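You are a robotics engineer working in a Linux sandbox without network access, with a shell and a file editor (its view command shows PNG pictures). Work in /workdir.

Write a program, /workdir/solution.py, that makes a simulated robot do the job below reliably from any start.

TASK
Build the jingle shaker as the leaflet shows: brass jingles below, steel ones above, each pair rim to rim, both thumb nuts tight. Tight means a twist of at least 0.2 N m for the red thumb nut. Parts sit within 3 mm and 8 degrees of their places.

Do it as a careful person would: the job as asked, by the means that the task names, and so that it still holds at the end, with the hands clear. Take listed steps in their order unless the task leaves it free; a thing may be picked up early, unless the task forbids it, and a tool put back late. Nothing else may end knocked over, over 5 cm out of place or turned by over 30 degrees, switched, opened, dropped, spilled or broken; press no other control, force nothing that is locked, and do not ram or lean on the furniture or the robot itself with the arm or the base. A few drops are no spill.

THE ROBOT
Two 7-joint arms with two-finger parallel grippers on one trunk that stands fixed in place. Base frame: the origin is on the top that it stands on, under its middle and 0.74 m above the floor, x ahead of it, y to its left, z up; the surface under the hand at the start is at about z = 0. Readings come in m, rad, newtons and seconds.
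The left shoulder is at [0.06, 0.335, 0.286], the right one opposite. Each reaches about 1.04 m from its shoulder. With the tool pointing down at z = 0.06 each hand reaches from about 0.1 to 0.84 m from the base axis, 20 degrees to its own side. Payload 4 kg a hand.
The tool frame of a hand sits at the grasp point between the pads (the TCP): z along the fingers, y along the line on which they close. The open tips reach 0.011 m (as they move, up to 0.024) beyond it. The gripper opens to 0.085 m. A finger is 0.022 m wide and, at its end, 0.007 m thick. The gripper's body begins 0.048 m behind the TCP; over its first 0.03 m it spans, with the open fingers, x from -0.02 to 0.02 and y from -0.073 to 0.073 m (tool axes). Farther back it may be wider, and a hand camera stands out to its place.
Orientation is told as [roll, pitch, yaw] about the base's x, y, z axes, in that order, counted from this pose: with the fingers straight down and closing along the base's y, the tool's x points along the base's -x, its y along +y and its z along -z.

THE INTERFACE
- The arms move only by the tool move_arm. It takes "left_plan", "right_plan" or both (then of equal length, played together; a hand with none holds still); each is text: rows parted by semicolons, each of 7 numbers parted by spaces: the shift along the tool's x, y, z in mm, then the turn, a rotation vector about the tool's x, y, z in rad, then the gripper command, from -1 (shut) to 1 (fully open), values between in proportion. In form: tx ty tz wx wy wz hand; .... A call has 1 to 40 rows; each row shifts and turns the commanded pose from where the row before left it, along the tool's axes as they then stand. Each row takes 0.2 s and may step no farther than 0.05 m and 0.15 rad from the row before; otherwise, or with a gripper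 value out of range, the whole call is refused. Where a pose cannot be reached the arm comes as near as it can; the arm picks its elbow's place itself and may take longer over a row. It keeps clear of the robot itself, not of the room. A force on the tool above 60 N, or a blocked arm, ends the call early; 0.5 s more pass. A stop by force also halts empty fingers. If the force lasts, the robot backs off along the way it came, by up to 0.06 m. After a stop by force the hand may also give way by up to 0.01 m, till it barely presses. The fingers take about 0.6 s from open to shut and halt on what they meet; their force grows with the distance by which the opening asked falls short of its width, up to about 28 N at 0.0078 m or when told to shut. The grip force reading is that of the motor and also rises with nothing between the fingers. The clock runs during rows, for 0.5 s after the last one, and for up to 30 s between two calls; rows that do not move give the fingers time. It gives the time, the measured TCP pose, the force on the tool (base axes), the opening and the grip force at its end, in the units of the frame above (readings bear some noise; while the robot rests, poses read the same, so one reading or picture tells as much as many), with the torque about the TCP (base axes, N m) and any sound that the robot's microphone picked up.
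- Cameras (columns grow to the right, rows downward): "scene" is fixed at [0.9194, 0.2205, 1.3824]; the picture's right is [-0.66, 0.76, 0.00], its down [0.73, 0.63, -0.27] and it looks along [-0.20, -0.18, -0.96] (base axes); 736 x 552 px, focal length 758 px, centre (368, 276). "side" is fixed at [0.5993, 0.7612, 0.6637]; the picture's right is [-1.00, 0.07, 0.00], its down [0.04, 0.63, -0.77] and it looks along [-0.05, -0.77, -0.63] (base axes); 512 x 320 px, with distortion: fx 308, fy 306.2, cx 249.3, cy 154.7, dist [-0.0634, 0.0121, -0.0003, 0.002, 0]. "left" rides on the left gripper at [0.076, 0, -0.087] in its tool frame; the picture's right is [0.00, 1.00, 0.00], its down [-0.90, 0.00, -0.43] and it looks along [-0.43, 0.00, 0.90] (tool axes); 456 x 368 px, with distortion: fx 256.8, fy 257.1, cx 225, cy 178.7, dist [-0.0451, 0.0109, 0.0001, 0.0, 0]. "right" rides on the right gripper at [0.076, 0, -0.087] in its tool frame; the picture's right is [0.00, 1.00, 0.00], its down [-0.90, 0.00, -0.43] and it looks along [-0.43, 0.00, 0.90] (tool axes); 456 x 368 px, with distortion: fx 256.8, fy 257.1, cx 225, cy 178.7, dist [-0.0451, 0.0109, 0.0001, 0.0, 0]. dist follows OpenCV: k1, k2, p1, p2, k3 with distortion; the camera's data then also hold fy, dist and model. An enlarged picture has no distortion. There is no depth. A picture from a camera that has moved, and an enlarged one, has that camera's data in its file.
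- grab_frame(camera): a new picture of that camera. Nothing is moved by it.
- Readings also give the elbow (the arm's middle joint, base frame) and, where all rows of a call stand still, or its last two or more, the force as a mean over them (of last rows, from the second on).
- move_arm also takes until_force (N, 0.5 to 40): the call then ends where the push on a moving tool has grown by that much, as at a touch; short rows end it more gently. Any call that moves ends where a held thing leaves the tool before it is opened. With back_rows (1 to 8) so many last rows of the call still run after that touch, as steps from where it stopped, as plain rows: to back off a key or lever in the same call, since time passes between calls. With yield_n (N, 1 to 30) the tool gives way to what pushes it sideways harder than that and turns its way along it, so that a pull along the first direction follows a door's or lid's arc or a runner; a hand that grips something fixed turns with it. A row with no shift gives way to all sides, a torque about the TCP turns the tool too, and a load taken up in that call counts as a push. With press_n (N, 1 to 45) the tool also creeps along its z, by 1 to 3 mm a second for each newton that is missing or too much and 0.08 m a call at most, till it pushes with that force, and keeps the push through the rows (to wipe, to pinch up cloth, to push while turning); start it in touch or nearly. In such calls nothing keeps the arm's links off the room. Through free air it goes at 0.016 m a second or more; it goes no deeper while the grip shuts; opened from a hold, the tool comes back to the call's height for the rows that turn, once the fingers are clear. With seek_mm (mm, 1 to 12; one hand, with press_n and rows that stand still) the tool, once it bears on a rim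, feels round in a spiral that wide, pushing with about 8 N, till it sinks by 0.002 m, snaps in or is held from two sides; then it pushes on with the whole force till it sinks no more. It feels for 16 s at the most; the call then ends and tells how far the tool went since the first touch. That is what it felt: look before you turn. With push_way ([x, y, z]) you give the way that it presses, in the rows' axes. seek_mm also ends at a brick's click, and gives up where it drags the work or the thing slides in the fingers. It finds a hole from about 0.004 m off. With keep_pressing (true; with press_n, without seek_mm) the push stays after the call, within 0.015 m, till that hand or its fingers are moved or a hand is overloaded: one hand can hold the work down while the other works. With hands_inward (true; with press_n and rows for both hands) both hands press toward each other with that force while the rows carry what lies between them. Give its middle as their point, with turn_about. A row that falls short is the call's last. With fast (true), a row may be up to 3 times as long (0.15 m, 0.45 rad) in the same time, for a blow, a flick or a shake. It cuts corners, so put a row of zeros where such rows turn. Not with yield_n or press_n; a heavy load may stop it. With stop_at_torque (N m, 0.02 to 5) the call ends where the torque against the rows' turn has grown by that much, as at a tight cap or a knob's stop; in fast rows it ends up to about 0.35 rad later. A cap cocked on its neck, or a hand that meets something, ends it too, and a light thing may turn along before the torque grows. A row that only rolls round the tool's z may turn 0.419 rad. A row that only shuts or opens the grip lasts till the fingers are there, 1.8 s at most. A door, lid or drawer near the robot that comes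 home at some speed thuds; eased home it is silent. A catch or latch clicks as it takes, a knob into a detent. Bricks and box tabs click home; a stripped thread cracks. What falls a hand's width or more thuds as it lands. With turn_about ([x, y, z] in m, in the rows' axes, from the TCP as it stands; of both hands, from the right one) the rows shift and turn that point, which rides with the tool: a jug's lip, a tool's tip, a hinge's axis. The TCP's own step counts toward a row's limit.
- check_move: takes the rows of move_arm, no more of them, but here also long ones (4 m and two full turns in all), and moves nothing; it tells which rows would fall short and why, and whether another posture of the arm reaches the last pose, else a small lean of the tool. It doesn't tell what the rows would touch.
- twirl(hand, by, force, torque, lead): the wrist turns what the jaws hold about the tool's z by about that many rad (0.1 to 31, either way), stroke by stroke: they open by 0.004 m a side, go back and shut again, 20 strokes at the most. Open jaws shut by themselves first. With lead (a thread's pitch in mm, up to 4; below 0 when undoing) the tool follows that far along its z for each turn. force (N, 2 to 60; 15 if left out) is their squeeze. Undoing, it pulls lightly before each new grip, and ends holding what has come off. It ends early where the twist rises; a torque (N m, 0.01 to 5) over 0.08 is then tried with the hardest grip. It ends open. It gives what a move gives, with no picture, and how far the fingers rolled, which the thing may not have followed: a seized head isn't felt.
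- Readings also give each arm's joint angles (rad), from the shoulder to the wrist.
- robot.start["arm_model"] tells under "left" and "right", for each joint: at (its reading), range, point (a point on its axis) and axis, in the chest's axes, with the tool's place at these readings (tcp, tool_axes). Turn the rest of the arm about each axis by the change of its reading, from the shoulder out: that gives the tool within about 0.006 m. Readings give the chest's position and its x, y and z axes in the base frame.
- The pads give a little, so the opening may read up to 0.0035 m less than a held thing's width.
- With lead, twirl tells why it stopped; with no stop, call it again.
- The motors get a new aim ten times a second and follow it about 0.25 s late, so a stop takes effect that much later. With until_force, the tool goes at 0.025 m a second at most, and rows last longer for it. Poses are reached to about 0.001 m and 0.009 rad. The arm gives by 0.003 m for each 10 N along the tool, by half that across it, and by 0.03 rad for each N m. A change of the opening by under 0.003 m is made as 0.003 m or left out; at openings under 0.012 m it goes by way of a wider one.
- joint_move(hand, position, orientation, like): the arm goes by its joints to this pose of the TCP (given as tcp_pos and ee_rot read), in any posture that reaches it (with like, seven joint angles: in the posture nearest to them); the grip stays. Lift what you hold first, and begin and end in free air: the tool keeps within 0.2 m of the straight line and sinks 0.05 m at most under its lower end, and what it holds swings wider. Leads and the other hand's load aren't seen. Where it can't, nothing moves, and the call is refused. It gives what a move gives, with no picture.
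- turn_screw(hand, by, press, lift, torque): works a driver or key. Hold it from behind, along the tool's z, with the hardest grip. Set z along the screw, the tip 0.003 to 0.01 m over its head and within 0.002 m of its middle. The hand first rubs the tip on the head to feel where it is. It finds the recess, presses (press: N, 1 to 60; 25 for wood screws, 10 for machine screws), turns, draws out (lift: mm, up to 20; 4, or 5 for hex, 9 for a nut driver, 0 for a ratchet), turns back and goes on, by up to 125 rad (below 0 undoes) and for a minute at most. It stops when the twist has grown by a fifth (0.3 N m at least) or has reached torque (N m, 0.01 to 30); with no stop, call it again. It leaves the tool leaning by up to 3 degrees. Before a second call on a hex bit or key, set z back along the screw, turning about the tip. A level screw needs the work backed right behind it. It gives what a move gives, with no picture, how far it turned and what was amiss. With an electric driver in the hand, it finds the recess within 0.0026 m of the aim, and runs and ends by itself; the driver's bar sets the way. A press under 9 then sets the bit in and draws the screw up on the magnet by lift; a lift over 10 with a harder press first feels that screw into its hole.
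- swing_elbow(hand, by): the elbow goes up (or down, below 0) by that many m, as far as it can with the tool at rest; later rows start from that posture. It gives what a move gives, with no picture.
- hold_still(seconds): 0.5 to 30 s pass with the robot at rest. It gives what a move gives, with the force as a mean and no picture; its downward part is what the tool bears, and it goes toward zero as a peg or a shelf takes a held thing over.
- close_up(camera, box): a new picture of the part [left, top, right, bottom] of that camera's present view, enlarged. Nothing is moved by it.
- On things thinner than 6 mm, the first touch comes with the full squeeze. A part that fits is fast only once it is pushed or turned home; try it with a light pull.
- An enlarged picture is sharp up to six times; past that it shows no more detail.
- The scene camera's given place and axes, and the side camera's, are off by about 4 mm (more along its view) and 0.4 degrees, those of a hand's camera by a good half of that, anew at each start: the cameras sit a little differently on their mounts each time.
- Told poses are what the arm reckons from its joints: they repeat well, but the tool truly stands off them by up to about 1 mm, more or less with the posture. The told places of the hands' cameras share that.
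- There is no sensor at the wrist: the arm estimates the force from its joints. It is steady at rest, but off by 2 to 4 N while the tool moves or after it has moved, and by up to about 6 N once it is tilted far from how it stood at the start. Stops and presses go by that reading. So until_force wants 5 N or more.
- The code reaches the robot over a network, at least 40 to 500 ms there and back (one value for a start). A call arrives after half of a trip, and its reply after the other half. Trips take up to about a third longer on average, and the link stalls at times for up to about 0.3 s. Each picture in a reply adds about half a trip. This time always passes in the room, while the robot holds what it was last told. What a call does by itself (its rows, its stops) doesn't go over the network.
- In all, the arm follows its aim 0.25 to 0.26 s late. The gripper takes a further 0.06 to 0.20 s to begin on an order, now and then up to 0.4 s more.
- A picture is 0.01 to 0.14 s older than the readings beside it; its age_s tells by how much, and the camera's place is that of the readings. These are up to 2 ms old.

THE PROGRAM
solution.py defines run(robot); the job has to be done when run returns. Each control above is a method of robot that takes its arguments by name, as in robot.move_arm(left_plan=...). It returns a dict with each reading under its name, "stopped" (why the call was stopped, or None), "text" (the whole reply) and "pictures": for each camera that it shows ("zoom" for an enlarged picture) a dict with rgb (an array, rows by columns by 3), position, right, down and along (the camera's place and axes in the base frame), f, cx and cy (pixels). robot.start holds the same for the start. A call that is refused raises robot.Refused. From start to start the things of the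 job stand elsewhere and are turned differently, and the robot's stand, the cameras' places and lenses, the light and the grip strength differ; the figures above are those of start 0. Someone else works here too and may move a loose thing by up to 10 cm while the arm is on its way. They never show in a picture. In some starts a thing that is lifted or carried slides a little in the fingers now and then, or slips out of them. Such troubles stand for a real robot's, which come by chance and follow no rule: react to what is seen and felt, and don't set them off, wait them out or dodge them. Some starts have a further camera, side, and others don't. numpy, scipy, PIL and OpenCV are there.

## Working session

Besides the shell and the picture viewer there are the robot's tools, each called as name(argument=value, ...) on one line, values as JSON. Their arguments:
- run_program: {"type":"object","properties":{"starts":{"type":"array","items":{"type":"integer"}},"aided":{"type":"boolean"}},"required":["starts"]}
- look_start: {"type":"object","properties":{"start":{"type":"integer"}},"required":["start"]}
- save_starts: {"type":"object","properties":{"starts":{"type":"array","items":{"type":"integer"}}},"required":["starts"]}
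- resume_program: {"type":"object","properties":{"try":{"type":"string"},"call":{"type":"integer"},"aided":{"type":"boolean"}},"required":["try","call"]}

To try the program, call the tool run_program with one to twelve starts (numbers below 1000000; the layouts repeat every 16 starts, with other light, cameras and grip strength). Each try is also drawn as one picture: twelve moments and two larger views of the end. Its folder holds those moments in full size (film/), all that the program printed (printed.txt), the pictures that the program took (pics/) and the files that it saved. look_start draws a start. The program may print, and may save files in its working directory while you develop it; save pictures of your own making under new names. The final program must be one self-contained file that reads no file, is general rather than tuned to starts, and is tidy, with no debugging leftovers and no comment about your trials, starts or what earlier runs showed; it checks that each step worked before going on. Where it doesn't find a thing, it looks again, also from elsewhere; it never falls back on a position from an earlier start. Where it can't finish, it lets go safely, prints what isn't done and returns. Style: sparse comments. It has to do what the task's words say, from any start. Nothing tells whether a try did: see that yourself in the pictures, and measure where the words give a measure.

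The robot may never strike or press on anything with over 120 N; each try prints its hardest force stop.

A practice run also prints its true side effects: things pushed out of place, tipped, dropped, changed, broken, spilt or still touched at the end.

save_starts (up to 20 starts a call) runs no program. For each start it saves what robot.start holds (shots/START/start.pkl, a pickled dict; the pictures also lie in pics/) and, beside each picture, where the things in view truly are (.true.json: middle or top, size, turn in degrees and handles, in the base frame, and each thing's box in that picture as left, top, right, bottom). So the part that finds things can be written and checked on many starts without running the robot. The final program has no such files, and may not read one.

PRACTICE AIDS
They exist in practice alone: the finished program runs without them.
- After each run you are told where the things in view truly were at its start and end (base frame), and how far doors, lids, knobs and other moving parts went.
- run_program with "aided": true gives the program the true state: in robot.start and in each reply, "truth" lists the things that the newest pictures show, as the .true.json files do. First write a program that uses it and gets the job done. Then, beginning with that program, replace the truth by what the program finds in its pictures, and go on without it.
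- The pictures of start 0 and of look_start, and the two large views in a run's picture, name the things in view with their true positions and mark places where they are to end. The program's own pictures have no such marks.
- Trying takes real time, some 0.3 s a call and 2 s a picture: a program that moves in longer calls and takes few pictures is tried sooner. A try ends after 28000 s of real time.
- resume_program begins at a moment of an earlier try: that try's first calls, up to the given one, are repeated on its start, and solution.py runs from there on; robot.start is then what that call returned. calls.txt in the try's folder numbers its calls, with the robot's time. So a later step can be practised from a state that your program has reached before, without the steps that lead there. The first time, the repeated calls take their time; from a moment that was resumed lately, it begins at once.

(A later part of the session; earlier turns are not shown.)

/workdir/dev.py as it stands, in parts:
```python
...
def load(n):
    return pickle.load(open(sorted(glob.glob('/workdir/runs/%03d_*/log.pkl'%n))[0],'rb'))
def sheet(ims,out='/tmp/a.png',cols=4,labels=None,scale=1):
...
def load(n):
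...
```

```bash
cd /workdir && cat vis.py t2.py t3.py t4.py c2.py dev.py
```

```text
import cv2
import numpy as np
from scipy import ndimage
from scipy.spatial.transform import Rotation

UP = np.array([0.0, 0.0, 1.0])


def unit(v):
    v = np.asarray(v, float)
    return v / (np.linalg.norm(v, axis=-1, keepdims=True) + 1e-12)


def turn(v):
    return Rotation.from_rotvec(v).as_matrix()


def heading(a):
    return np.array([np.cos(a), np.sin(a), 0.0])


def wrap(a):
    return (a + np.pi) % (2 * np.pi) - np.pi


def across(axis):
    a = unit(np.cross(axis, [0.3, 0.9, 0.1] if abs(axis[1]) < 0.8 else [1.0, 0.0, 0.0]))
    return a, np.cross(axis, a)


class View:
    """A picture with its camera; `fix` is the mounting error in the camera's own axes."""

    def __init__(self, pic, fix=None):
        self.rgb = np.asarray(pic["rgb"], np.float32)
        self.h, self.w = self.rgb.shape[:2]
        u, _, vt = np.linalg.svd(np.column_stack([pic["right"], pic["down"], pic["along"]]))
        self.told_R, self.told_p = u @ vt, np.array(pic["position"], float)
        self.f = np.array([pic["f"], pic.get("fy", pic["f"])], float)
        self.c = np.array([pic["cx"], pic["cy"]], float) - 0.5
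        self.dist = np.array(pic.get("dist", np.zeros(5)), float)
        self.mask = None
        self.correct(np.zeros(6) if fix is None else fix)

    def correct(self, fix):
        self.p = self.told_p + self.told_R @ fix[:3]
        self.R = self.told_R @ turn(fix[3:])

    def bend(self, q):
        if not self.dist.any():
            return q
        k1, k2, p1, p2, k3 = self.dist
        x, y = q[..., 0], q[..., 1]
        r = np.minimum(x * x + y * y, 2.0)
        return np.stack([x * k + 2 * p1 * x * y + p2 * (r + 2 * x * x),
                         y * k + 2 * p2 * x * y + p1 * (r + 2 * y * y)], -1)

    def px(self, points):
        q = (np.asarray(points, float) - self.p) @ self.R
        return self.bend(q[..., :2] / np.maximum(q[..., 2:], 1e-3)) * self.f + self.c

    def ray(self, uv):
        want = (np.asarray(uv, float) - self.c) / self.f
        q = want.copy()
        for _ in range(6):
            q += want - self.bend(q)
        return unit(np.concatenate([q, np.ones_like(q[..., :1])], -1) @ self.R.T)

    def hit(self, uv, z):
        d = self.ray(uv)
        return self.p + d * (z - self.p[2]) / np.minimum(d[..., 2:], -1e-3)

    def inside(self, uv, margin=0):
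        return ((uv[..., 0] >= margin) & (uv[..., 0] <= self.w - 1 - margin)
                & (uv[..., 1] >= margin) & (uv[..., 1] <= self.h - 1 - margin))

    def sample(self, uv, image=None):
        image = self.rgb if image is None else image
        flat = np.clip(uv, -1e4, 1e4).astype(np.float32).reshape(-1, 2)
        n = len(flat)
        flat = np.concatenate([flat, np.zeros((-n % 1024, 2), np.float32)]).reshape(-1, 1024, 2)
        out = cv2.remap(image, flat, None, cv2.INTER_LINEAR, borderMode=cv2.BORDER_REPLICATE)
        return out.reshape(-1, *image.shape[2:])[:n].reshape(*uv.shape[:-1], *image.shape[2:])

    def scale(self, point):
        """Pixels per metre at a point."""
        return self.f[0] / max((point - self.p) @ self.R[:, 2], 1e-3)


def arc(centre, axis, r, eye, part="all", n=40):
    """Points and tangents of a circle, or of its half that is near to or far from the eye."""
    a = eye - centre
    a = unit(a - (a @ axis) * axis + 1e-9)
    b = np.cross(axis, a)
    lo, hi = {"all": (0, 2 * np.pi), "near": (-1.35, 1.35), "far": (np.pi - 1.35, np.pi + 1.35)}[part]
    t = (lo + (hi - lo) * (np.arange(n) + 0.5) / n)[:, None]
    return centre + r * (np.cos(t) * a + np.sin(t) * b), np.cos(t) * b - np.sin(t) * a


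def line(a, b, n):
    t = ((np.arange(n) + 0.5) / n)[:, None]
    return a + t * (b - a), np.tile(unit(b - a), (n, 1))


def flanks(a, b, r, eye, n):
    """The two outline edges of a cylinder."""
    axis = unit(b - a)
    e = eye - a
    e = e - (e @ axis) * axis
    d = max(np.linalg.norm(e), 1.05 * r)
    e = unit(e + 1e-9)
    s = r / d
    return [line(a + o, b + o, n) for o in (r * (s * e + k * np.sqrt(1 - s * s) * np.cross(axis, e)) for k in (-1, 1))]


def join(edges):
    return np.concatenate([e[0] for e in edges]), np.concatenate([e[1] for e in edges])


def profiles(view, points, tangents, reach):
    """Edge strength along each point's normal, for offsets -reach..reach in pixels."""
    uv = view.px(points)
    t = unit(view.px(points + 1e-4 * tangents) - uv)
    n = t[:, ::-1] * [-1, 1]
    d = np.arange(-reach - 3, reach + 4)
    at = uv[:, None] + d[None, :, None] * n[:, None]
    colour = sum(view.sample(at + k * t[:, None]) for k in (-2, -1, 0, 1, 2)) / 5
    g = ndimage.gaussian_filter1d(colour, 0.9, axis=1, order=1, mode="nearest")
    shade = g.mean(-1, keepdims=True)
    g = np.sqrt(shade[..., 0] ** 2 + 3 * ((g - shade) ** 2).sum(-1)) * 130 / (colour.mean(-1) + 40)
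    free = view.inside(at, 2)
    if view.mask is not None:
        free &= view.sample(at, view.mask) < 0.5
    return uv, n, (g * free)[:, 3:-3], free[:, reach + 3]


def peaks(g, shift, width):
    """Offset and strength of the best edge near the expected offset."""
    reach = g.shape[1] // 2
    d = np.arange(-reach, reach + 1)
    top = np.zeros_like(g, bool)
    top[:, 1:-1] = (g[:, 1:-1] > g[:, :-2]) & (g[:, 1:-1] >= g[:, 2:])
    score = top * g / (g + 6) * np.exp(-0.5 * ((d - shift[:, None]) / width) ** 2)
    k = np.clip(score.argmax(1), 1, 2 * reach - 1)
    i = np.arange(len(g))
    a, b, c = g[i, k - 1], g[i, k], g[i, k + 1]
    return d[k] + np.clip(0.5 * (a - c) / np.minimum(a - 2 * b + c, -1e-6), -0.5, 0.5), b * top[i, k]


def linearise(views, model, x, sigma, reach):
    G, J, free = [], [], []
    for view in views:
        uv, n, g, ok = profiles(view, *model(x, view), reach)
        cols = []
        for k in range(len(x)):
            y = x.copy()
            y[k] += 0.01 * sigma[k]
            cols.append(((view.px(model(y, view)[0]) - uv) * n).sum(1) * 100)
        G.append(g[ok])
        J.append(np.column_stack(cols)[ok])
        free.append(ok)
    return np.concatenate(G), np.concatenate(J), np.concatenate(free)


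def search(views, model, x, spans):
    """Best edge match on a grid over the parameters that have a span."""
    x, spans = np.array(x, float), np.array(spans, float)
    used = np.flatnonzero(spans)
    sigma = np.where(spans > 0, spans, 1e-6)
    J = linearise(views, model, x, sigma, 1)[1][:, used]
    if len(J) < 8:
        return x
    moves = np.percentile(np.abs(J), 90, axis=0)
    reach = int(min(np.linalg.norm(J, axis=1).max(), 120)) + 3
    G, J, _ = linearise(views, model, x, sigma, reach)
    pitch = max(1.0, (np.prod(2 * moves + 1) / 12000) ** (1 / len(used)))
    G = np.maximum(G - ndimage.uniform_filter1d(G, 9, axis=1), 0)
    G = ndimage.gaussian_filter1d(G / (G + 3), 0.6 * pitch + 0.3, axis=1).astype(np.float32)
    axes = [np.linspace(-1, 1, 2 * int(np.ceil(m / pitch)) + 1) for m in moves]
    grid = np.stack(np.meshgrid(*axes, indexing="ij"), -1).reshape(-1, len(used)).astype(np.float32)
    k = np.clip(np.rint(grid @ J[:, used].T.astype(np.float32)).astype(np.int32) + reach, 0, 2 * reach)
    score = G[np.arange(len(G)), k].mean(1) * (1 - 0.05 * (grid ** 2).sum(1))
    x[used] += grid[score.argmax()] * spans[used]
    return x


def refine(views, model, x, sigma, widths=(3.0, 2.0, 1.5), prior=None):
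    """Robust fit of a model's edges; gives the parameters and the share of edge points met."""
    x, sigma = np.array(x, float), np.array(sigma, float)
    prior = x.copy() if prior is None else np.array(prior, float)
    share = 0.0
    for width in widths:
        G, J, free = linearise(views, model, x, sigma, int(2.5 * width) + 3)
        if len(G) < max(8, 0.15 * len(free)):
            return x, 0.0
        step = np.zeros(len(x))
        for _ in range(5):
            d, g = peaks(G, J @ step, width)
            w = g / (g + 4) * np.maximum(1 - ((d - J @ step) / (1.5 * width)) ** 2, 0) ** 2
            step = np.linalg.solve(J.T @ (J * w[:, None]) + np.eye(len(x)), J.T @ (w * d) + (prior - x) / sigma)
        x = x + step * sigma
        share = float(np.mean((np.abs(d - J @ step) < 1.0) & (g > 2.0)))
    return x, share
from dev import *; from vis import *
from scipy.optimize import least_squares
L=load(5)
a=np.radians(-34); u=heading(a); c=np.array([0.533,-0.049,0])-0.045*u
def post(tip,sh,eye,bolt):
    r0,r1,d1,d2=sh
    E=[arc(tip,UP,r0,eye,'all',30),arc(tip-d1*UP,UP,r1,eye,'far',16)]+flanks(tip-d1*UP,tip-0.03*UP,r1,eye,20)
    if bolt: E.append(arc(tip-d2*UP,UP,r1,eye,'near',16))
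    return join(E)
obs=[]; ims=[]
for i,p in enumerate(L):
    t=p['tag']
    if not t.startswith(('bolt','pin')): continue
    bolt=t[0]=='b'; s=int(t[4:] if bolt else t[3:])
    tip=c+s*(0.108 if bolt else 0.054)*u+UP*(0.101 if bolt else 0.09)
    sh=np.array([0.0021,0.003,0.0015,0.010] if bolt else [0.0008,0.002,0.002,0])
    v=View(p)
    m=lambda x,v: post(np.r_[x[:2],tip[2]],sh,v.p,bolt)
    x=search([v],m,tip[:2],[0.006,0.006])
    m2=lambda x,v: post(np.r_[x[:2],tip[2]],x[2:],v.p,bolt)
    x,q=refine([v],m2,np.r_[x,sh],[0.002,0.002,0.0005,0.0005,0.001,0.002],(5,3,2,1.5))
    print(i,p['hand'],t,np.round(x*1000,2),round(q,2))
    obs.append((p['hand'],t,v,v.px(np.r_[x[:2],tip[2]]),tip))
    ims.append(draw(v,m2(x,v)[0])[60:300,130:330])
sheet(ims,cols=9)
for h in ('left','right'):
    O=[o for o in obs if o[0]==h]; names=sorted({o[1] for o in O}); T0=np.array([[o[4] for o in O if o[1]==n][0] for n in names])
    def res(x):
        T=T0+x[6:].reshape(-1,3); r=[]
        for _,t,v,uv,_ in O:
            v.correct(x[:6]); P=T[names.index(t)]; r+=list((v.px(P)-uv)/v.scale(P)*1e4)
        r+=list(x[:3]/0.003)+list(x[3:6]/0.005)+[(T[names.index('bolt1'),2]+T[names.index('bolt-1'),2]-0.202)/0.0005]
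        return np.array(r)
    s=least_squares(res,np.zeros(6+T0.size),x_scale=1e-3)
    T=T0+s.x[6:].reshape(-1,3)
    print(h,np.round(s.x[:6]*1000,2)); print(np.round(s.fun[:-7].reshape(-1,2)/10,2).T)
    for n,t in zip(names,T): print(n,np.round(t*1000,2),np.round([(t-c)@u*1000,np.cross(u,t-c)[2]*1000],2))
from dev import *; from vis import *
np.set_printoptions(suppress=True,linewidth=200)
L=load(5); fix=pickle.load(open('/tmp/F.pkl','rb'))['left']
A=np.array([406.21,36.05,0])/1e3; B=np.array([585.63,-84.44,0])/1e3
c=(A+B)/2; u=unit(B-A); n=np.cross(UP,u); print(c,np.degrees(np.arctan2(u[1],u[0])))
ims=[]
def rbox(c,u,x0,x1,hw,z0,z1,r,eye,ends=(0,1),dens=300):
    n=np.cross(UP,u); E=[]
    for out,along,off,lo,hi,k in ((n,u,hw,x0,x1,None),(-n,u,hw,x0,x1,None),(u,n,x1,-hw,hw,1),(-u,n,-x0,-hw,hw,0)):
        if k is not None and k not in ends: continue
        side=(eye-c)@out>off
        z=z0+r if side else z1-r
        q=c+out*(off-r)+UP*z
        e=eye-q; e=unit(e-(e@along)*along); m=np.cross(along,e); m=m*np.sign(m@out)
        E.append(line(q+r*m+along*(lo+r+0.002),q+r*m+along*(hi-r-0.002),40 if k is None else 14))
    return E
V=[View(p,fix) for p in L[:28]]
def fm(x,v): return join(rbox(c,u,x[0],x[1],x[2],0,x[3],x[4],v.p)+rbox(c,u,x[1],x[5],x[6],x[7],x[8],x[9],v.p,(1,)))
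x0=[-0.125,0.125,0.023,0.02,0.002,0.215,0.014,0,0.02,0.004]
x,q=refine(V,fm,x0,[0.002]*10,(8,5,3,2,1.5)); print('frame',x*1000,q)
ims+=[draw(V[i],fm(x,V[i])[0]) for i in (0,1,3,17,21,24)]
# spacer
def sp(x,v):
    b=x[:3]; r,h,rh,rc=x[3:]
    return join([arc(b+h*UP,UP,r,v.p),arc(b,UP,r,v.p,'near',20),arc(b+h*UP,UP,rh,v.p,n=24),arc(b+(h-rh+rc)*UP,UP,rc,v.p,'far',n=12)]+flanks(b,b+h*UP,r,v.p,10))
for idx,b in (((28,38),[0.548,0.11,0]),((35,45),[0.622,0.264,0.009])):
    V=[View(L[i],fix) for i in idx]
    x=search(V,sp,b+[0.01,0.026,0.0045,0.0035],[0.004,0.004,0.002,0,0,0,0])
    x,q=refine(V,sp,x,[0.002]*7,(3,2,1.5)); print('spacer',x*1000,q)
    ims+=[draw(v,sp(x,v)[0]) for v in V]
def nut(x,v):
    t=x[:3]; ax=turn([x[3],x[4],0])@UP; r,h,rh=x[5:]
    return join([arc(t,ax,r,v.p,n=60),arc(t-h*ax,ax,r,v.p,'near',20),arc(t,ax,rh,v.p,n=40)])
for idx,uv,tl in (((29,39),((228,252),(286,198)),0),((30,40),((282,262),(298,141)),-0.4)):
    V=[View(L[i],fix) for i in idx]
    M=[np.eye(3)-np.outer(v.ray(p),v.ray(p)) for v,p in zip(V,uv)]
    t=np.linalg.solve(sum(M),sum(m@v.p for m,v in zip(M,V))); print(t)
    x,q=refine(V,nut,np.r_[t,0,tl,0.0125,0.012,0.003],[0.002]*3+[0.1,0.1]+[0.002]*3,(8,5,4,3)); print('nut',x*1000,q)
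    ims+=[draw(v,nut(x,v)[0]) for v in V]
def rail(x,v):
    c=x[:3]; u=heading(x[3]); r1,r2,hw,hl,p1,p2,th=x[4:]
    return join([arc(c+u*s,UP,r,v.p,n=20) for s,r in ((0,r1),(p1,r1),(-p1,r1),(p2,r2),(-p2,r2))]+rbox(c*[1,1,0],u,-hl,hl,hw,c[2]-th,c[2],0.0,v.p))
for idx,c0 in (((32,33,42,43,37,47),[0.506,0.308,0.031,np.radians(7)]),((34,44,37,47),[0.498,0.379,0.031,np.radians(7)])):
    V=[View(L[i],fix) for i in idx]
    x=search(V,rail,c0+[0.003,0.004,0.016,0.125,0.056,0.108,0.01],[0.008,0.008,0,0.02]+[0]*7)
    x,q=refine(V,rail,x,[0.002]*3+[0.01]+[0.002]*7,(5,3,2,1.5)); print('rail',x*1000,q)
    ims+=[draw(v,rail(x,v)[0]) for v in V[:2]]
sheet(ims,cols=6,scale=0.7)
import json
def pic(f):
    d=json.load(open(f+'.json')); d['rgb']=np.array(Image.open(f+'.png').convert('RGB')); return d
fr=pickle.load(open('/tmp/F.pkl','rb'))['right']
def jg(x,v):
    t=x[:3]; r1,r2,r3,h=x[3:]
    return join([arc(t,UP,0.022,v.p,n=60),arc(t,UP,r1,v.p,n=50),arc(t+h*UP,UP,r2,v.p,n=30),arc(t+h*UP,UP,r3,v.p,'near',n=12)])
ims=[]
for f,t,h in (('006',[0.69,-0.266,0.028],-0.005),('010',[0.614,-0.269,0.0195],0.005),('015',[0.538,-0.272,0.028],-0.005),('019',[0.462,-0.275,0.0195],0.005)):
    v=View(pic('runs/003_start0/pics/%s_zoom'%f),fr)
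    x=search([v],jg,t+[0.019,0.0075,0.003,h],[0.004,0.004,0.003,0,0,0,0])
    x,q=refine([v],jg,x,[0.002]*7,(5,3,2,1.5)); print('jingle',x*1000,q)
    ims.append(draw(v,jg(x,v)[0]))
sheet(ims,'/tmp/b.png')
from dev import *; from vis import *
import time, json
np.set_printoptions(suppress=True,linewidth=200,precision=2)
L=load(5)
src=open('t3.py').read(); exec(src[src.index('def rbox'):src.index('V=[View')])
def post(tip,eye,bolt):
    r0,r1,d1=(0.002,0.003,0.0015) if bolt else (0.0008,0.002,0.002)
    E=[arc(tip,UP,r0,eye,'all',20),arc(tip-d1*UP,UP,r1,eye,'far',12)]+flanks(tip-d1*UP,tip-0.06*UP,r1,eye,20)
    if bolt: E.append(arc(tip-0.0107*UP,UP,r1,eye,'near',12))
    return E
def fm(x,v):
    v.correct(x[3:9]); c=np.r_[x[:2],0]; u=heading(x[2]); s=x[9:]
    E=rbox(c,u,-0.125,0.125,0.023,0,s[0],s[1],v.p)+rbox(c,u,0.125,0.215,s[2],0,s[3],s[4],v.p,(1,))
    for k in (-0.108,-0.056,0,0.056,0.108): E+=post(c+k*u+UP*(0.101 if abs(k)>0.1 else 0.089),v.p,abs(k)>0.1)
    return join(E)
F={}
for h,idx,f0 in (('left',range(28),[-0.3,-2.41,0.76,1.07,-0.24,-0.08]),('right',range(48,64),[2.6,-0.5,0,0,0,0])):
  for sel in ('all','zoom','wide'):
    V=[View(L[i]) for i in idx if sel=='all' or (L[i]['zoom']==1)==(sel=='wide')]
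    x0=np.r_[0.4959,-0.0242,np.radians(-33.88),np.array(f0)/1e3,0.019,0.003,0.013,0.018,0.004]
    t=time.time()
    x,q=refine(V,fm,x0,[0.002,0.002,0.01]+[0.003]*3+[0.005]*3+[0.002]*5,(8,5,3,2,1.5)); print(h,sel,x*1000,q,time.time()-t)
    if sel=='zoom': F[h]=x[3:9]
pickle.dump(F,open('/tmp/F.pkl','wb'))
from dev import *; from vis import *; import json,sys
def balance(rgb):
    l=np.log(cv2.GaussianBlur(rgb.astype(np.float32),(0,0),1)+4); a=l[...,1]-l[...,0]; b=l[...,1]-l[...,2]
    m=(a>0.08)&(a<0.33)&(b>-0.1)&(b<0.3)&(l[...,1]>4)
    return np.exp([np.median(a[m])-0.2,0,np.median(b[m])-0.125])*140/np.exp(np.median(l[...,1][m]))
def classes(rgb,gain,blur=0.6):
    h,s,v=cv2.split(cv2.cvtColor((cv2.GaussianBlur(rgb.astype(np.float32),(0,0),blur)*gain).astype(np.float32),cv2.COLOR_RGB2HSV))
    C={}
    C['red']=((h<15)|(h>335))&(s>0.22)&(v>40)
    C['wood']=(h>=15)&(h<43)&(s>0.17)
    C['yellow']=(h>=43)&(h<70)&(s>0.22)
    C['green']=(h>100)&(h<170)&(s>0.3)&(v>60)
    C['table']=(h>100)&(h<190)&(s>0.1)&~C['green']
    C['dark']=((v<105)&(s<0.17))|(v<50)&(s<0.4)
    C['grey']=~np.any(list(C.values()),0)
    return C
COL=dict(red=(255,0,0),wood=(170,120,60),yellow=(255,255,0),green=(0,255,0),table=(40,90,70),dark=(0,0,255),grey=(220,220,220))
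if __name__=='__main__':
    ims=[]
    for s in eval(sys.argv[2]):
        d=pickle.load(open('shots/%d/start.pkl'%s,'rb'))
        rgb=d['pictures'][sys.argv[1]]['rgb']; C=classes(rgb,balance(rgb)); o=np.zeros_like(rgb)
        for k,m in C.items(): o[m]=COL[k]
        ims.append(o)
    sheet(ims,cols=3 if sys.argv[1]=='scene' else 4,scale=0.9 if sys.argv[1]=='scene' else 1)
import pickle, glob, numpy as np, cv2
from PIL import Image
def load(n):
    return pickle.load(open(sorted(glob.glob('/workdir/runs/%03d_*/log.pkl'%n))[0],'rb'))
def sheet(ims,out='/tmp/a.png',cols=4,labels=None,scale=1):
    ims=[cv2.resize(np.ascontiguousarray(i),None,fx=scale,fy=scale,interpolation=cv2.INTER_AREA if scale<1 else cv2.INTER_CUBIC) for i in ims]
    h=max(i.shape[0] for i in ims); w=max(i.shape[1] for i in ims)
    rows=-(-len(ims)//cols); M=np.zeros((rows*h,cols*w,3),np.uint8)
    for k,i in enumerate(ims):
        if i.ndim==2: i=np.dstack([i]*3)
        i=np.ascontiguousarray(i.astype(np.uint8))
        if labels is not None: cv2.putText(i,str(labels[k]),(3,14),0,0.45,(255,0,255),1)
        M[k//cols*h:k//cols*h+i.shape[0],k%cols*w:k%cols*w+i.shape[1]]=i
    Image.fromarray(M).save(out)
def draw(view,P,col=(255,0,255),im=None,s=1):
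    if im is None:
        im=cv2.resize(view.rgb.astype(np.uint8),None,fx=s,fy=s,interpolation=cv2.INTER_CUBIC)
    for u,v in (view.px(P)+0.5)*s-0.5:
        if 0<=u<im.shape[1]-1 and 0<=v<im.shape[0]-1: im[int(round(v)),int(round(u))]=col
    return im
def load(n):
    f=open(sorted(glob.glob('/workdir/runs/%03d_*/log.pkl'%n))[0] if isinstance(n,int) else n,'rb'); out=[]
    while True:
        try: d=pickle.load(f)
        except Exception: break
        if isinstance(d,list): return d
        out.append(d)
    return out
```

```bash
cd /workdir && python -c "
from dev import *
ims=[pickle.load(open('shots/%d/start.pkl'%s,'rb'))['pictures']['scene']['rgb'] for s in range(0,6)]
sheet(ims,cols=3,labels=list(range(6)),scale=0.9)
ims=[pickle.load(open('shots/%d/start.pkl'%s,'rb'))['pictures']['scene']['rgb'] for s in range(6,12)]
sheet(ims,'/tmp/b.png',cols=3,labels=list(range(6,12)),scale=0.9)
"; ls runs; cat shots/0/pics/000_scene.json
```

```text
002_start0
003_start0
005_start0
006_start0
007_start0
008_start0
009_start0
010_start0
011_start0
012_start0
{"position": [0.9194, 0.2205, 1.3824], "right": [-0.6555, 0.7552, 0.0], "down": [0.7271, 0.6311, -0.2703], "along": [-0.2041, -0.1771, -0.9628], "f": 758.3, "cx": 368.0, "cy": 276.0, "age_s": 0.048}
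```

View /tmp/a.png

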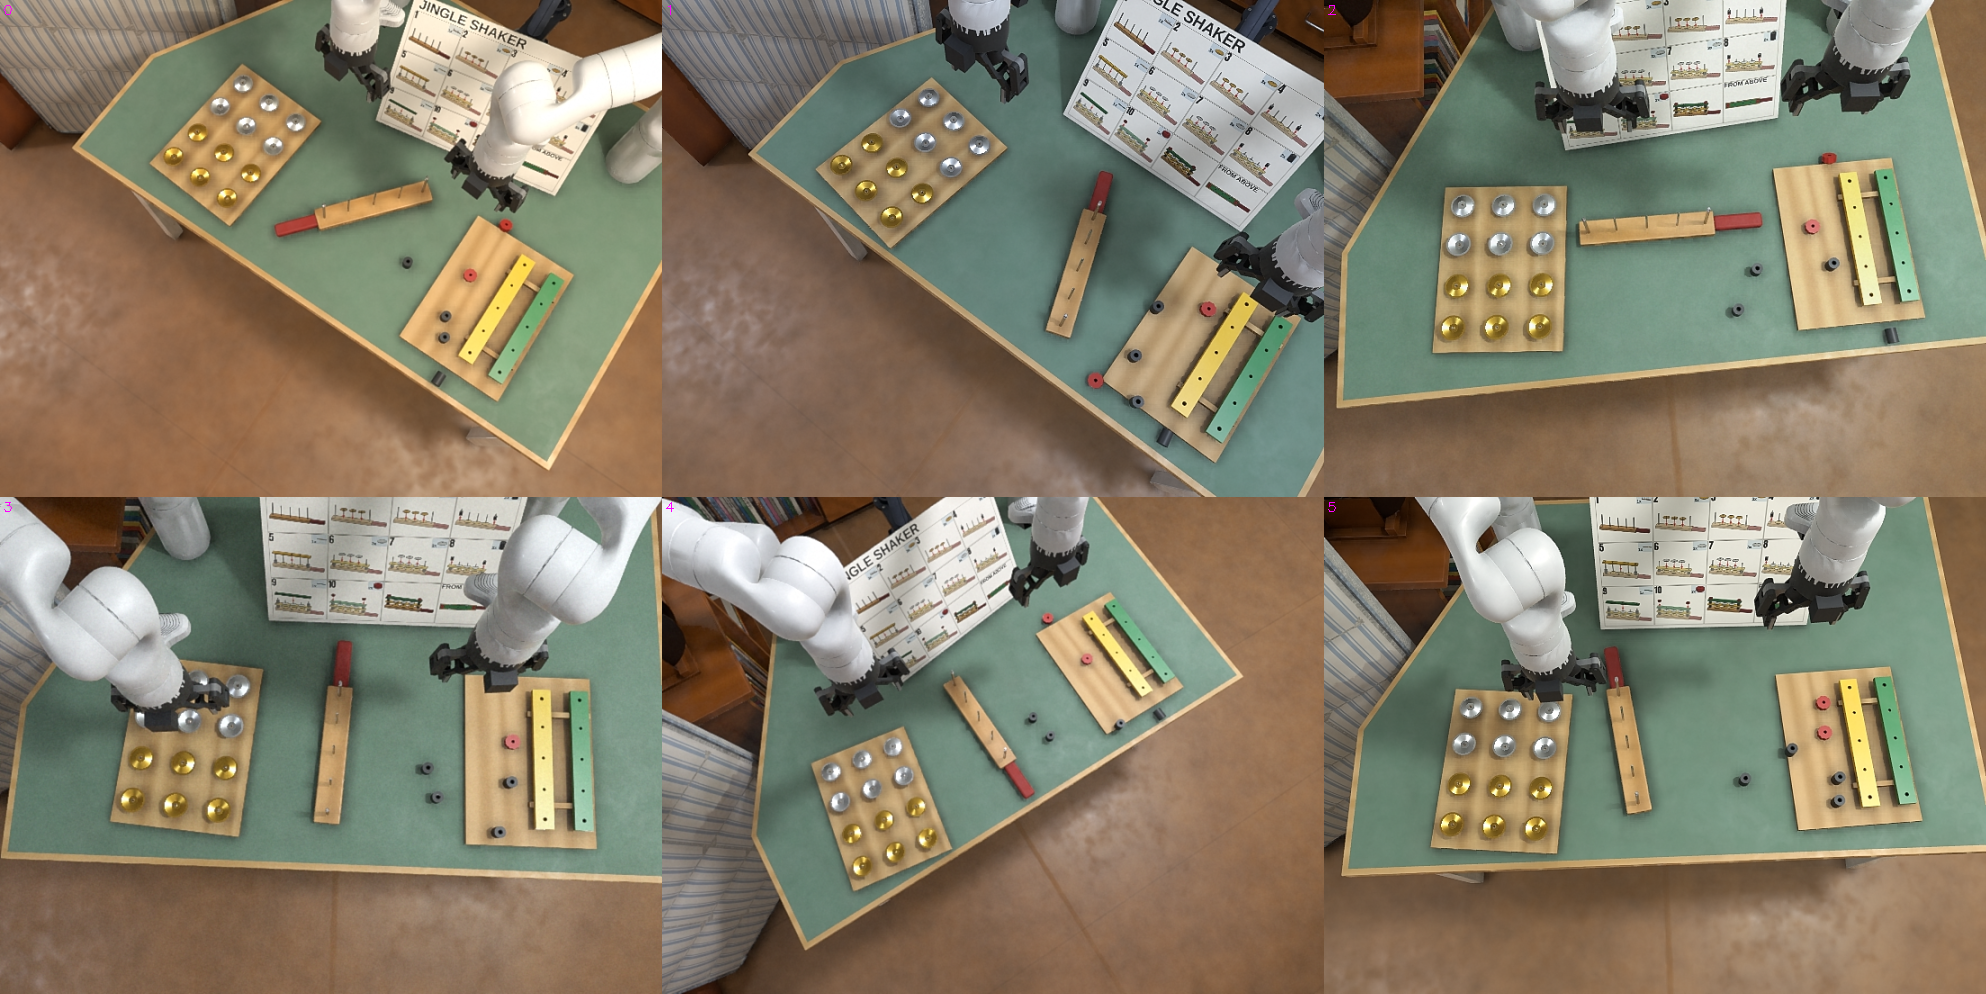

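View /tmp/b.png

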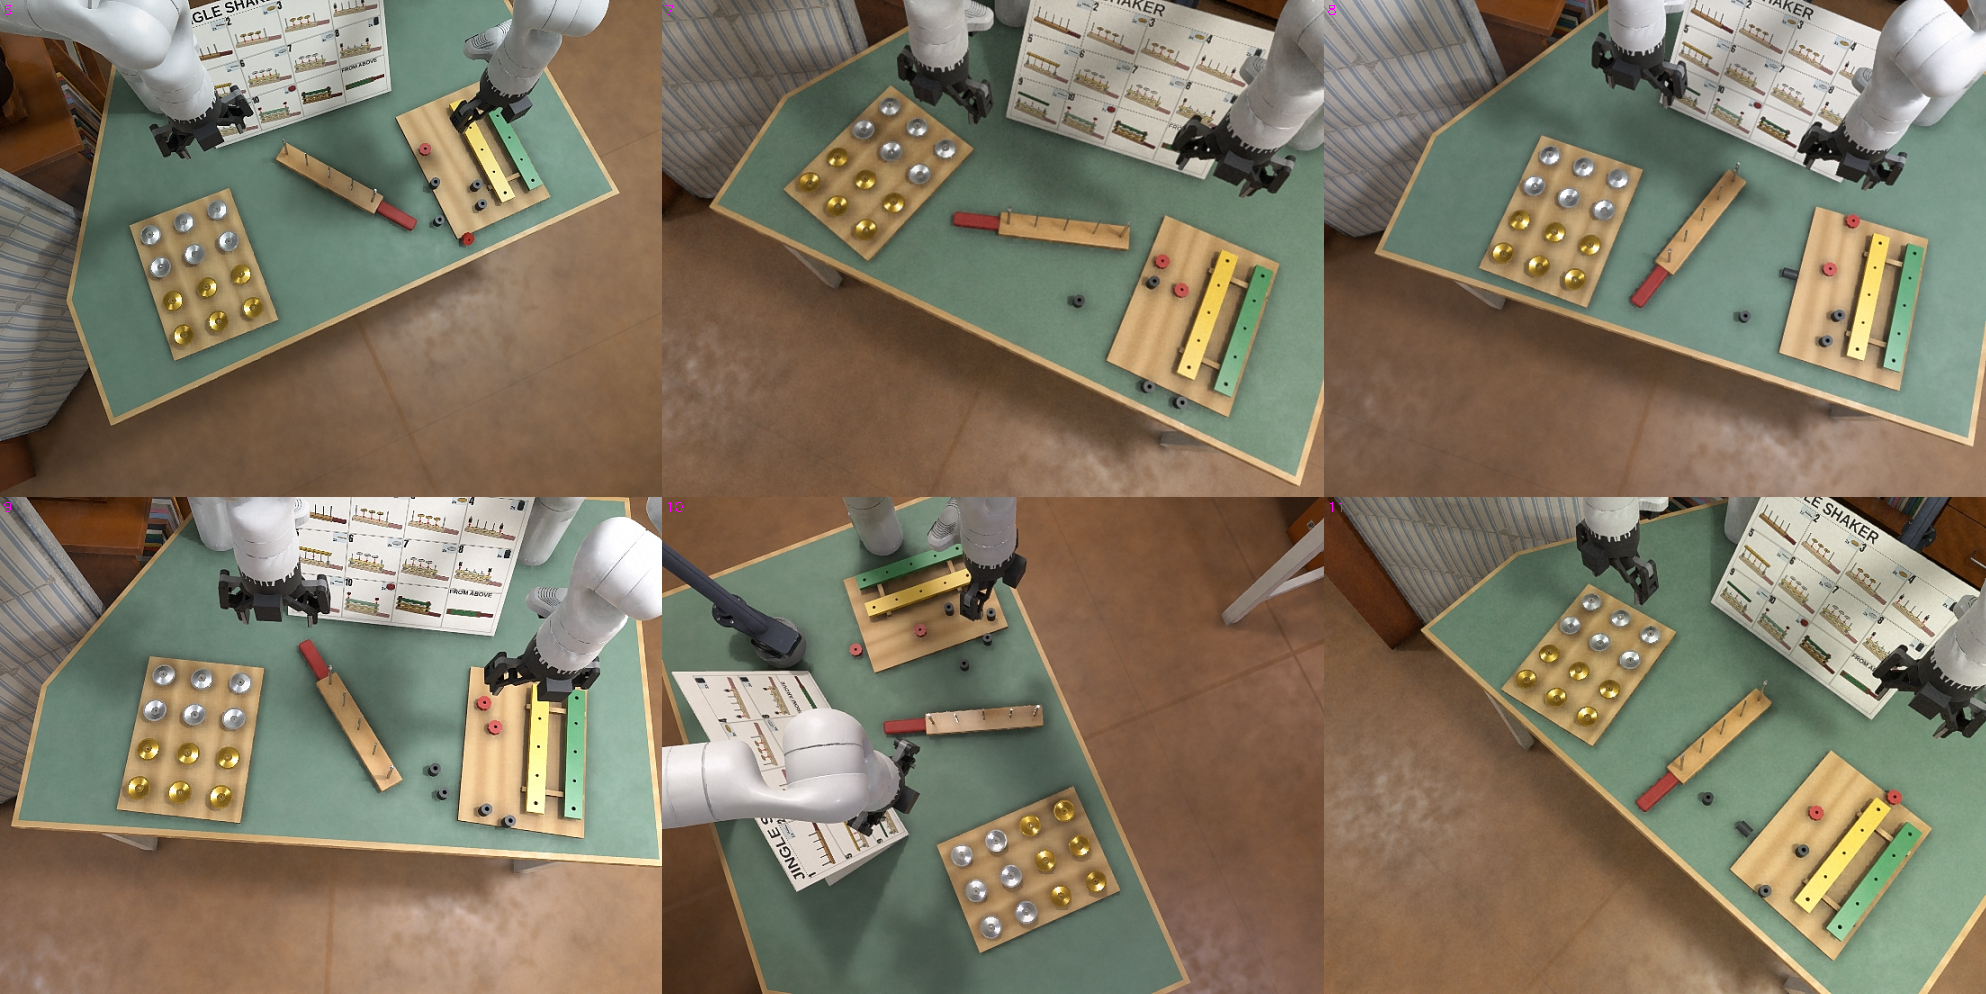

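```bash
cd /workdir && python -c "
from dev import *
for r in (5,6,7,9,10,11,12):
    L=load(r); print(r,[(i,p['tag'],p.get('zoom')) for i,p in enumerate(L)]); 
print(L[0].keys())
L=load(6); sheet([p['rgb'] for p in L[:12]],cols=4,labels=[p['tag'] for p in L[:12]])
L=load(7)+load(9); sheet([p['rgb'] for p in L[:20]],'/tmp/b.png',cols=5,labels=[p['tag'] for p in L[:20]],scale=0.85)
"
```

```text
5 [(0, 'frame', 1), (1, 'frame', 1.5), (2, 'bolt-1', 6), (3, 'bolt1', 6), (4, 'pin-1', 6), (5, 'pin0', 6), (6, 'pin1', 6), (7, 'frame', 1), (8, 'frame', 1.5), (9, 'bolt-1', 6), (10, 'bolt1', 6), (11, 'pin-1', 6), (12, 'pin0', 6), (13, 'pin1', 6), (14, 'frame', 1), (15, 'frame', 1.5), (16, 'bolt-1', 6), (17, 'bolt1', 6), (18, 'pin-1', 6), (19, 'pin0', 6), (20, 'pin1', 6), (21, 'frame', 1), (22, 'frame', 1.5), (23, 'bolt-1', 6), (24, 'bolt1', 6), (25, 'pin-1', 6), (26, 'pin0', 6), (27, 'pin1', 6), (28, 'part0', 2.5), (29, 'part1', 2.5), (30, 'part2', 2.5), (31, 'part3', 2.5), (32, 'part4', 2.5), (33, 'part5', 2.5), (34, 'part6', 2.5), (35, 'part7', 2.5), (36, 'parts', 1), (37, 'parts', 1.3), (38, 'part0', 2.5), (39, 'part1', 2.5), (40, 'part2', 2.5), (41, 'part3', 2.5), (42, 'part4', 2.5), (43, 'part5', 2.5), (44, 'part6', 2.5), (45, 'part7', 2.5), (46, 'parts', 1), (47, 'parts', 1.3), (48, 'frame', 1), (49, 'frame', 1.5), (50, 'bolt-1', 6), (51, 'bolt1', 6), (52, 'frame', 1), (53, 'frame', 1.5), (54, 'bolt-1', 6), (55, 'bolt1', 6), (56, 'frame', 1), (57, 'frame', 1.5), (58, 'bolt-1', 6), (59, 'bolt1', 6), (60, 'frame', 1), (61, 'frame', 1.5), (62, 'bolt-1', 6), (63, 'bolt1', 6)]
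6 [(0, 'pre', 3), (1, 'grip', 2.5), (2, 'held', 1), (3, 'held', 2.0), (4, 'on', 2.5), (5, 'after', 2.5), (6, 'pre', 3), (7, 'grip', 2.5), (8, 'held', 1), (9, 'held', 2.0), (10, 'on', 2.5), (11, 'after', 2.5), (12, 'pre', 3), (13, 'grip', 2.5), (14, 'held', 1), (15, 'held', 2.0), (16, 'on', 2.5), (17, 'after', 2.5), (18, 'pre', 3), (19, 'grip', 2.5), (20, 'held', 1), (21, 'held', 2.0), (22, 'on', 2.5), (23, 'after', 2.5), (24, 'pre', 3), (25, 'grip', 2.5), (26, 'held', 1), (27, 'held', 2.0), (28, 'on', 2.5), (29, 'after', 2.5), (30, 'pre', 3), (31, 'grip', 2.5), (32, 'held', 1), (33, 'held', 2.0), (34, 'on', 2.5), (35, 'after', 2.5)]
7 [(0, 'pre', 4), (1, 'grip', 3), (2, 'held', 2.5), (3, 'on', 3), (4, 'after', 2.5), (5, 'pre', 4), (6, 'grip', 3), (7, 'held', 2.5), (8, 'on', 3), (9, 'after', 2.5), (10, 'pre', 2), (11, 'grip', 1), (12, 'held', 1), (13, 'held', 1.7), (14, 'over', 1), (15, 'on', 1), (16, 'down', 1), (17, 'after', 1)]
9 [(0, 'grip', 3), (1, 'over', 3), (2, 'on', 3), (3, 'side', None), (4, 'tw', 3), (5, 'side', None), (6, 'tw', 3), (7, 'side', None), (8, 'tw', 3), (9, 'side', None), (10, 'tw', 3), (11, 'side', None), (12, 'tw', 3), (13, 'side', None), (14, 'tw', 3), (15, 'side', None)]
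10 [(0, 'put', 2.5), (1, 'lying', 3), (2, 'grip 0.002', 2.5), (3, 'lift', 2.5), (4, 'grip 0.0008', 2.5), (5, 'lift', 2.5), (6, 'grip 0', 2.5), (7, 'lift', 2.5), (8, 'grip -0.001', 2.5), (9, 'lift', 2.5), (10, 'grip -0.002', 2.5), (11, 'lift', 2.5), (12, 'put', 2.5), (13, 'lying', 3), (14, 'grip 0.002', 2.5), (15, 'lift', 2.5)]
11 [(0, 'grip 0 -0.003', 2.5), (1, 'lift', 2.5), (2, 'grip 0 -0.006', 2.5), (3, 'lift', 2.5), (4, 'grip 0 -0.01', 2.5), (5, 'lift', 2.5), (6, 'grip 0.25 -0.002', 2.5), (7, 'lift', 2.5), (8, 'grip 0.25 -0.006', 2.5), (9, 'lift', 2.5), (10, 'grip 0.6 -0.003', 2.5), (11, 'lift', 2.5), (12, 'grip 0.6 -0.008', 2.5), (13, 'lift', 2.5)]
12 [(0, 'grip 0 -0.002', None), (1, 'lift', None), (2, 'grip 0 -0.004', None), (3, 'lift', None), (4, 'grip 0 -0.003', None), (5, 'lift', None), (6, 'grip 0.2 -0.002', None), (7, 'lift', None), (8, 'grip 0.2 -0.005', None), (9, 'lift', None), (10, 'grip 0.5 -0.003', None), (11, 'lift', None), (12, 'grip 0.5 -0.006', None), (13, 'lift', None), (14, 'grip -0.4 -0.004', None), (15, 'lift', None)]
dict_keys(['position', 'right', 'down', 'along', 'f', 'cx', 'cy', 'age_s', 'rgb', 'tag'])
```

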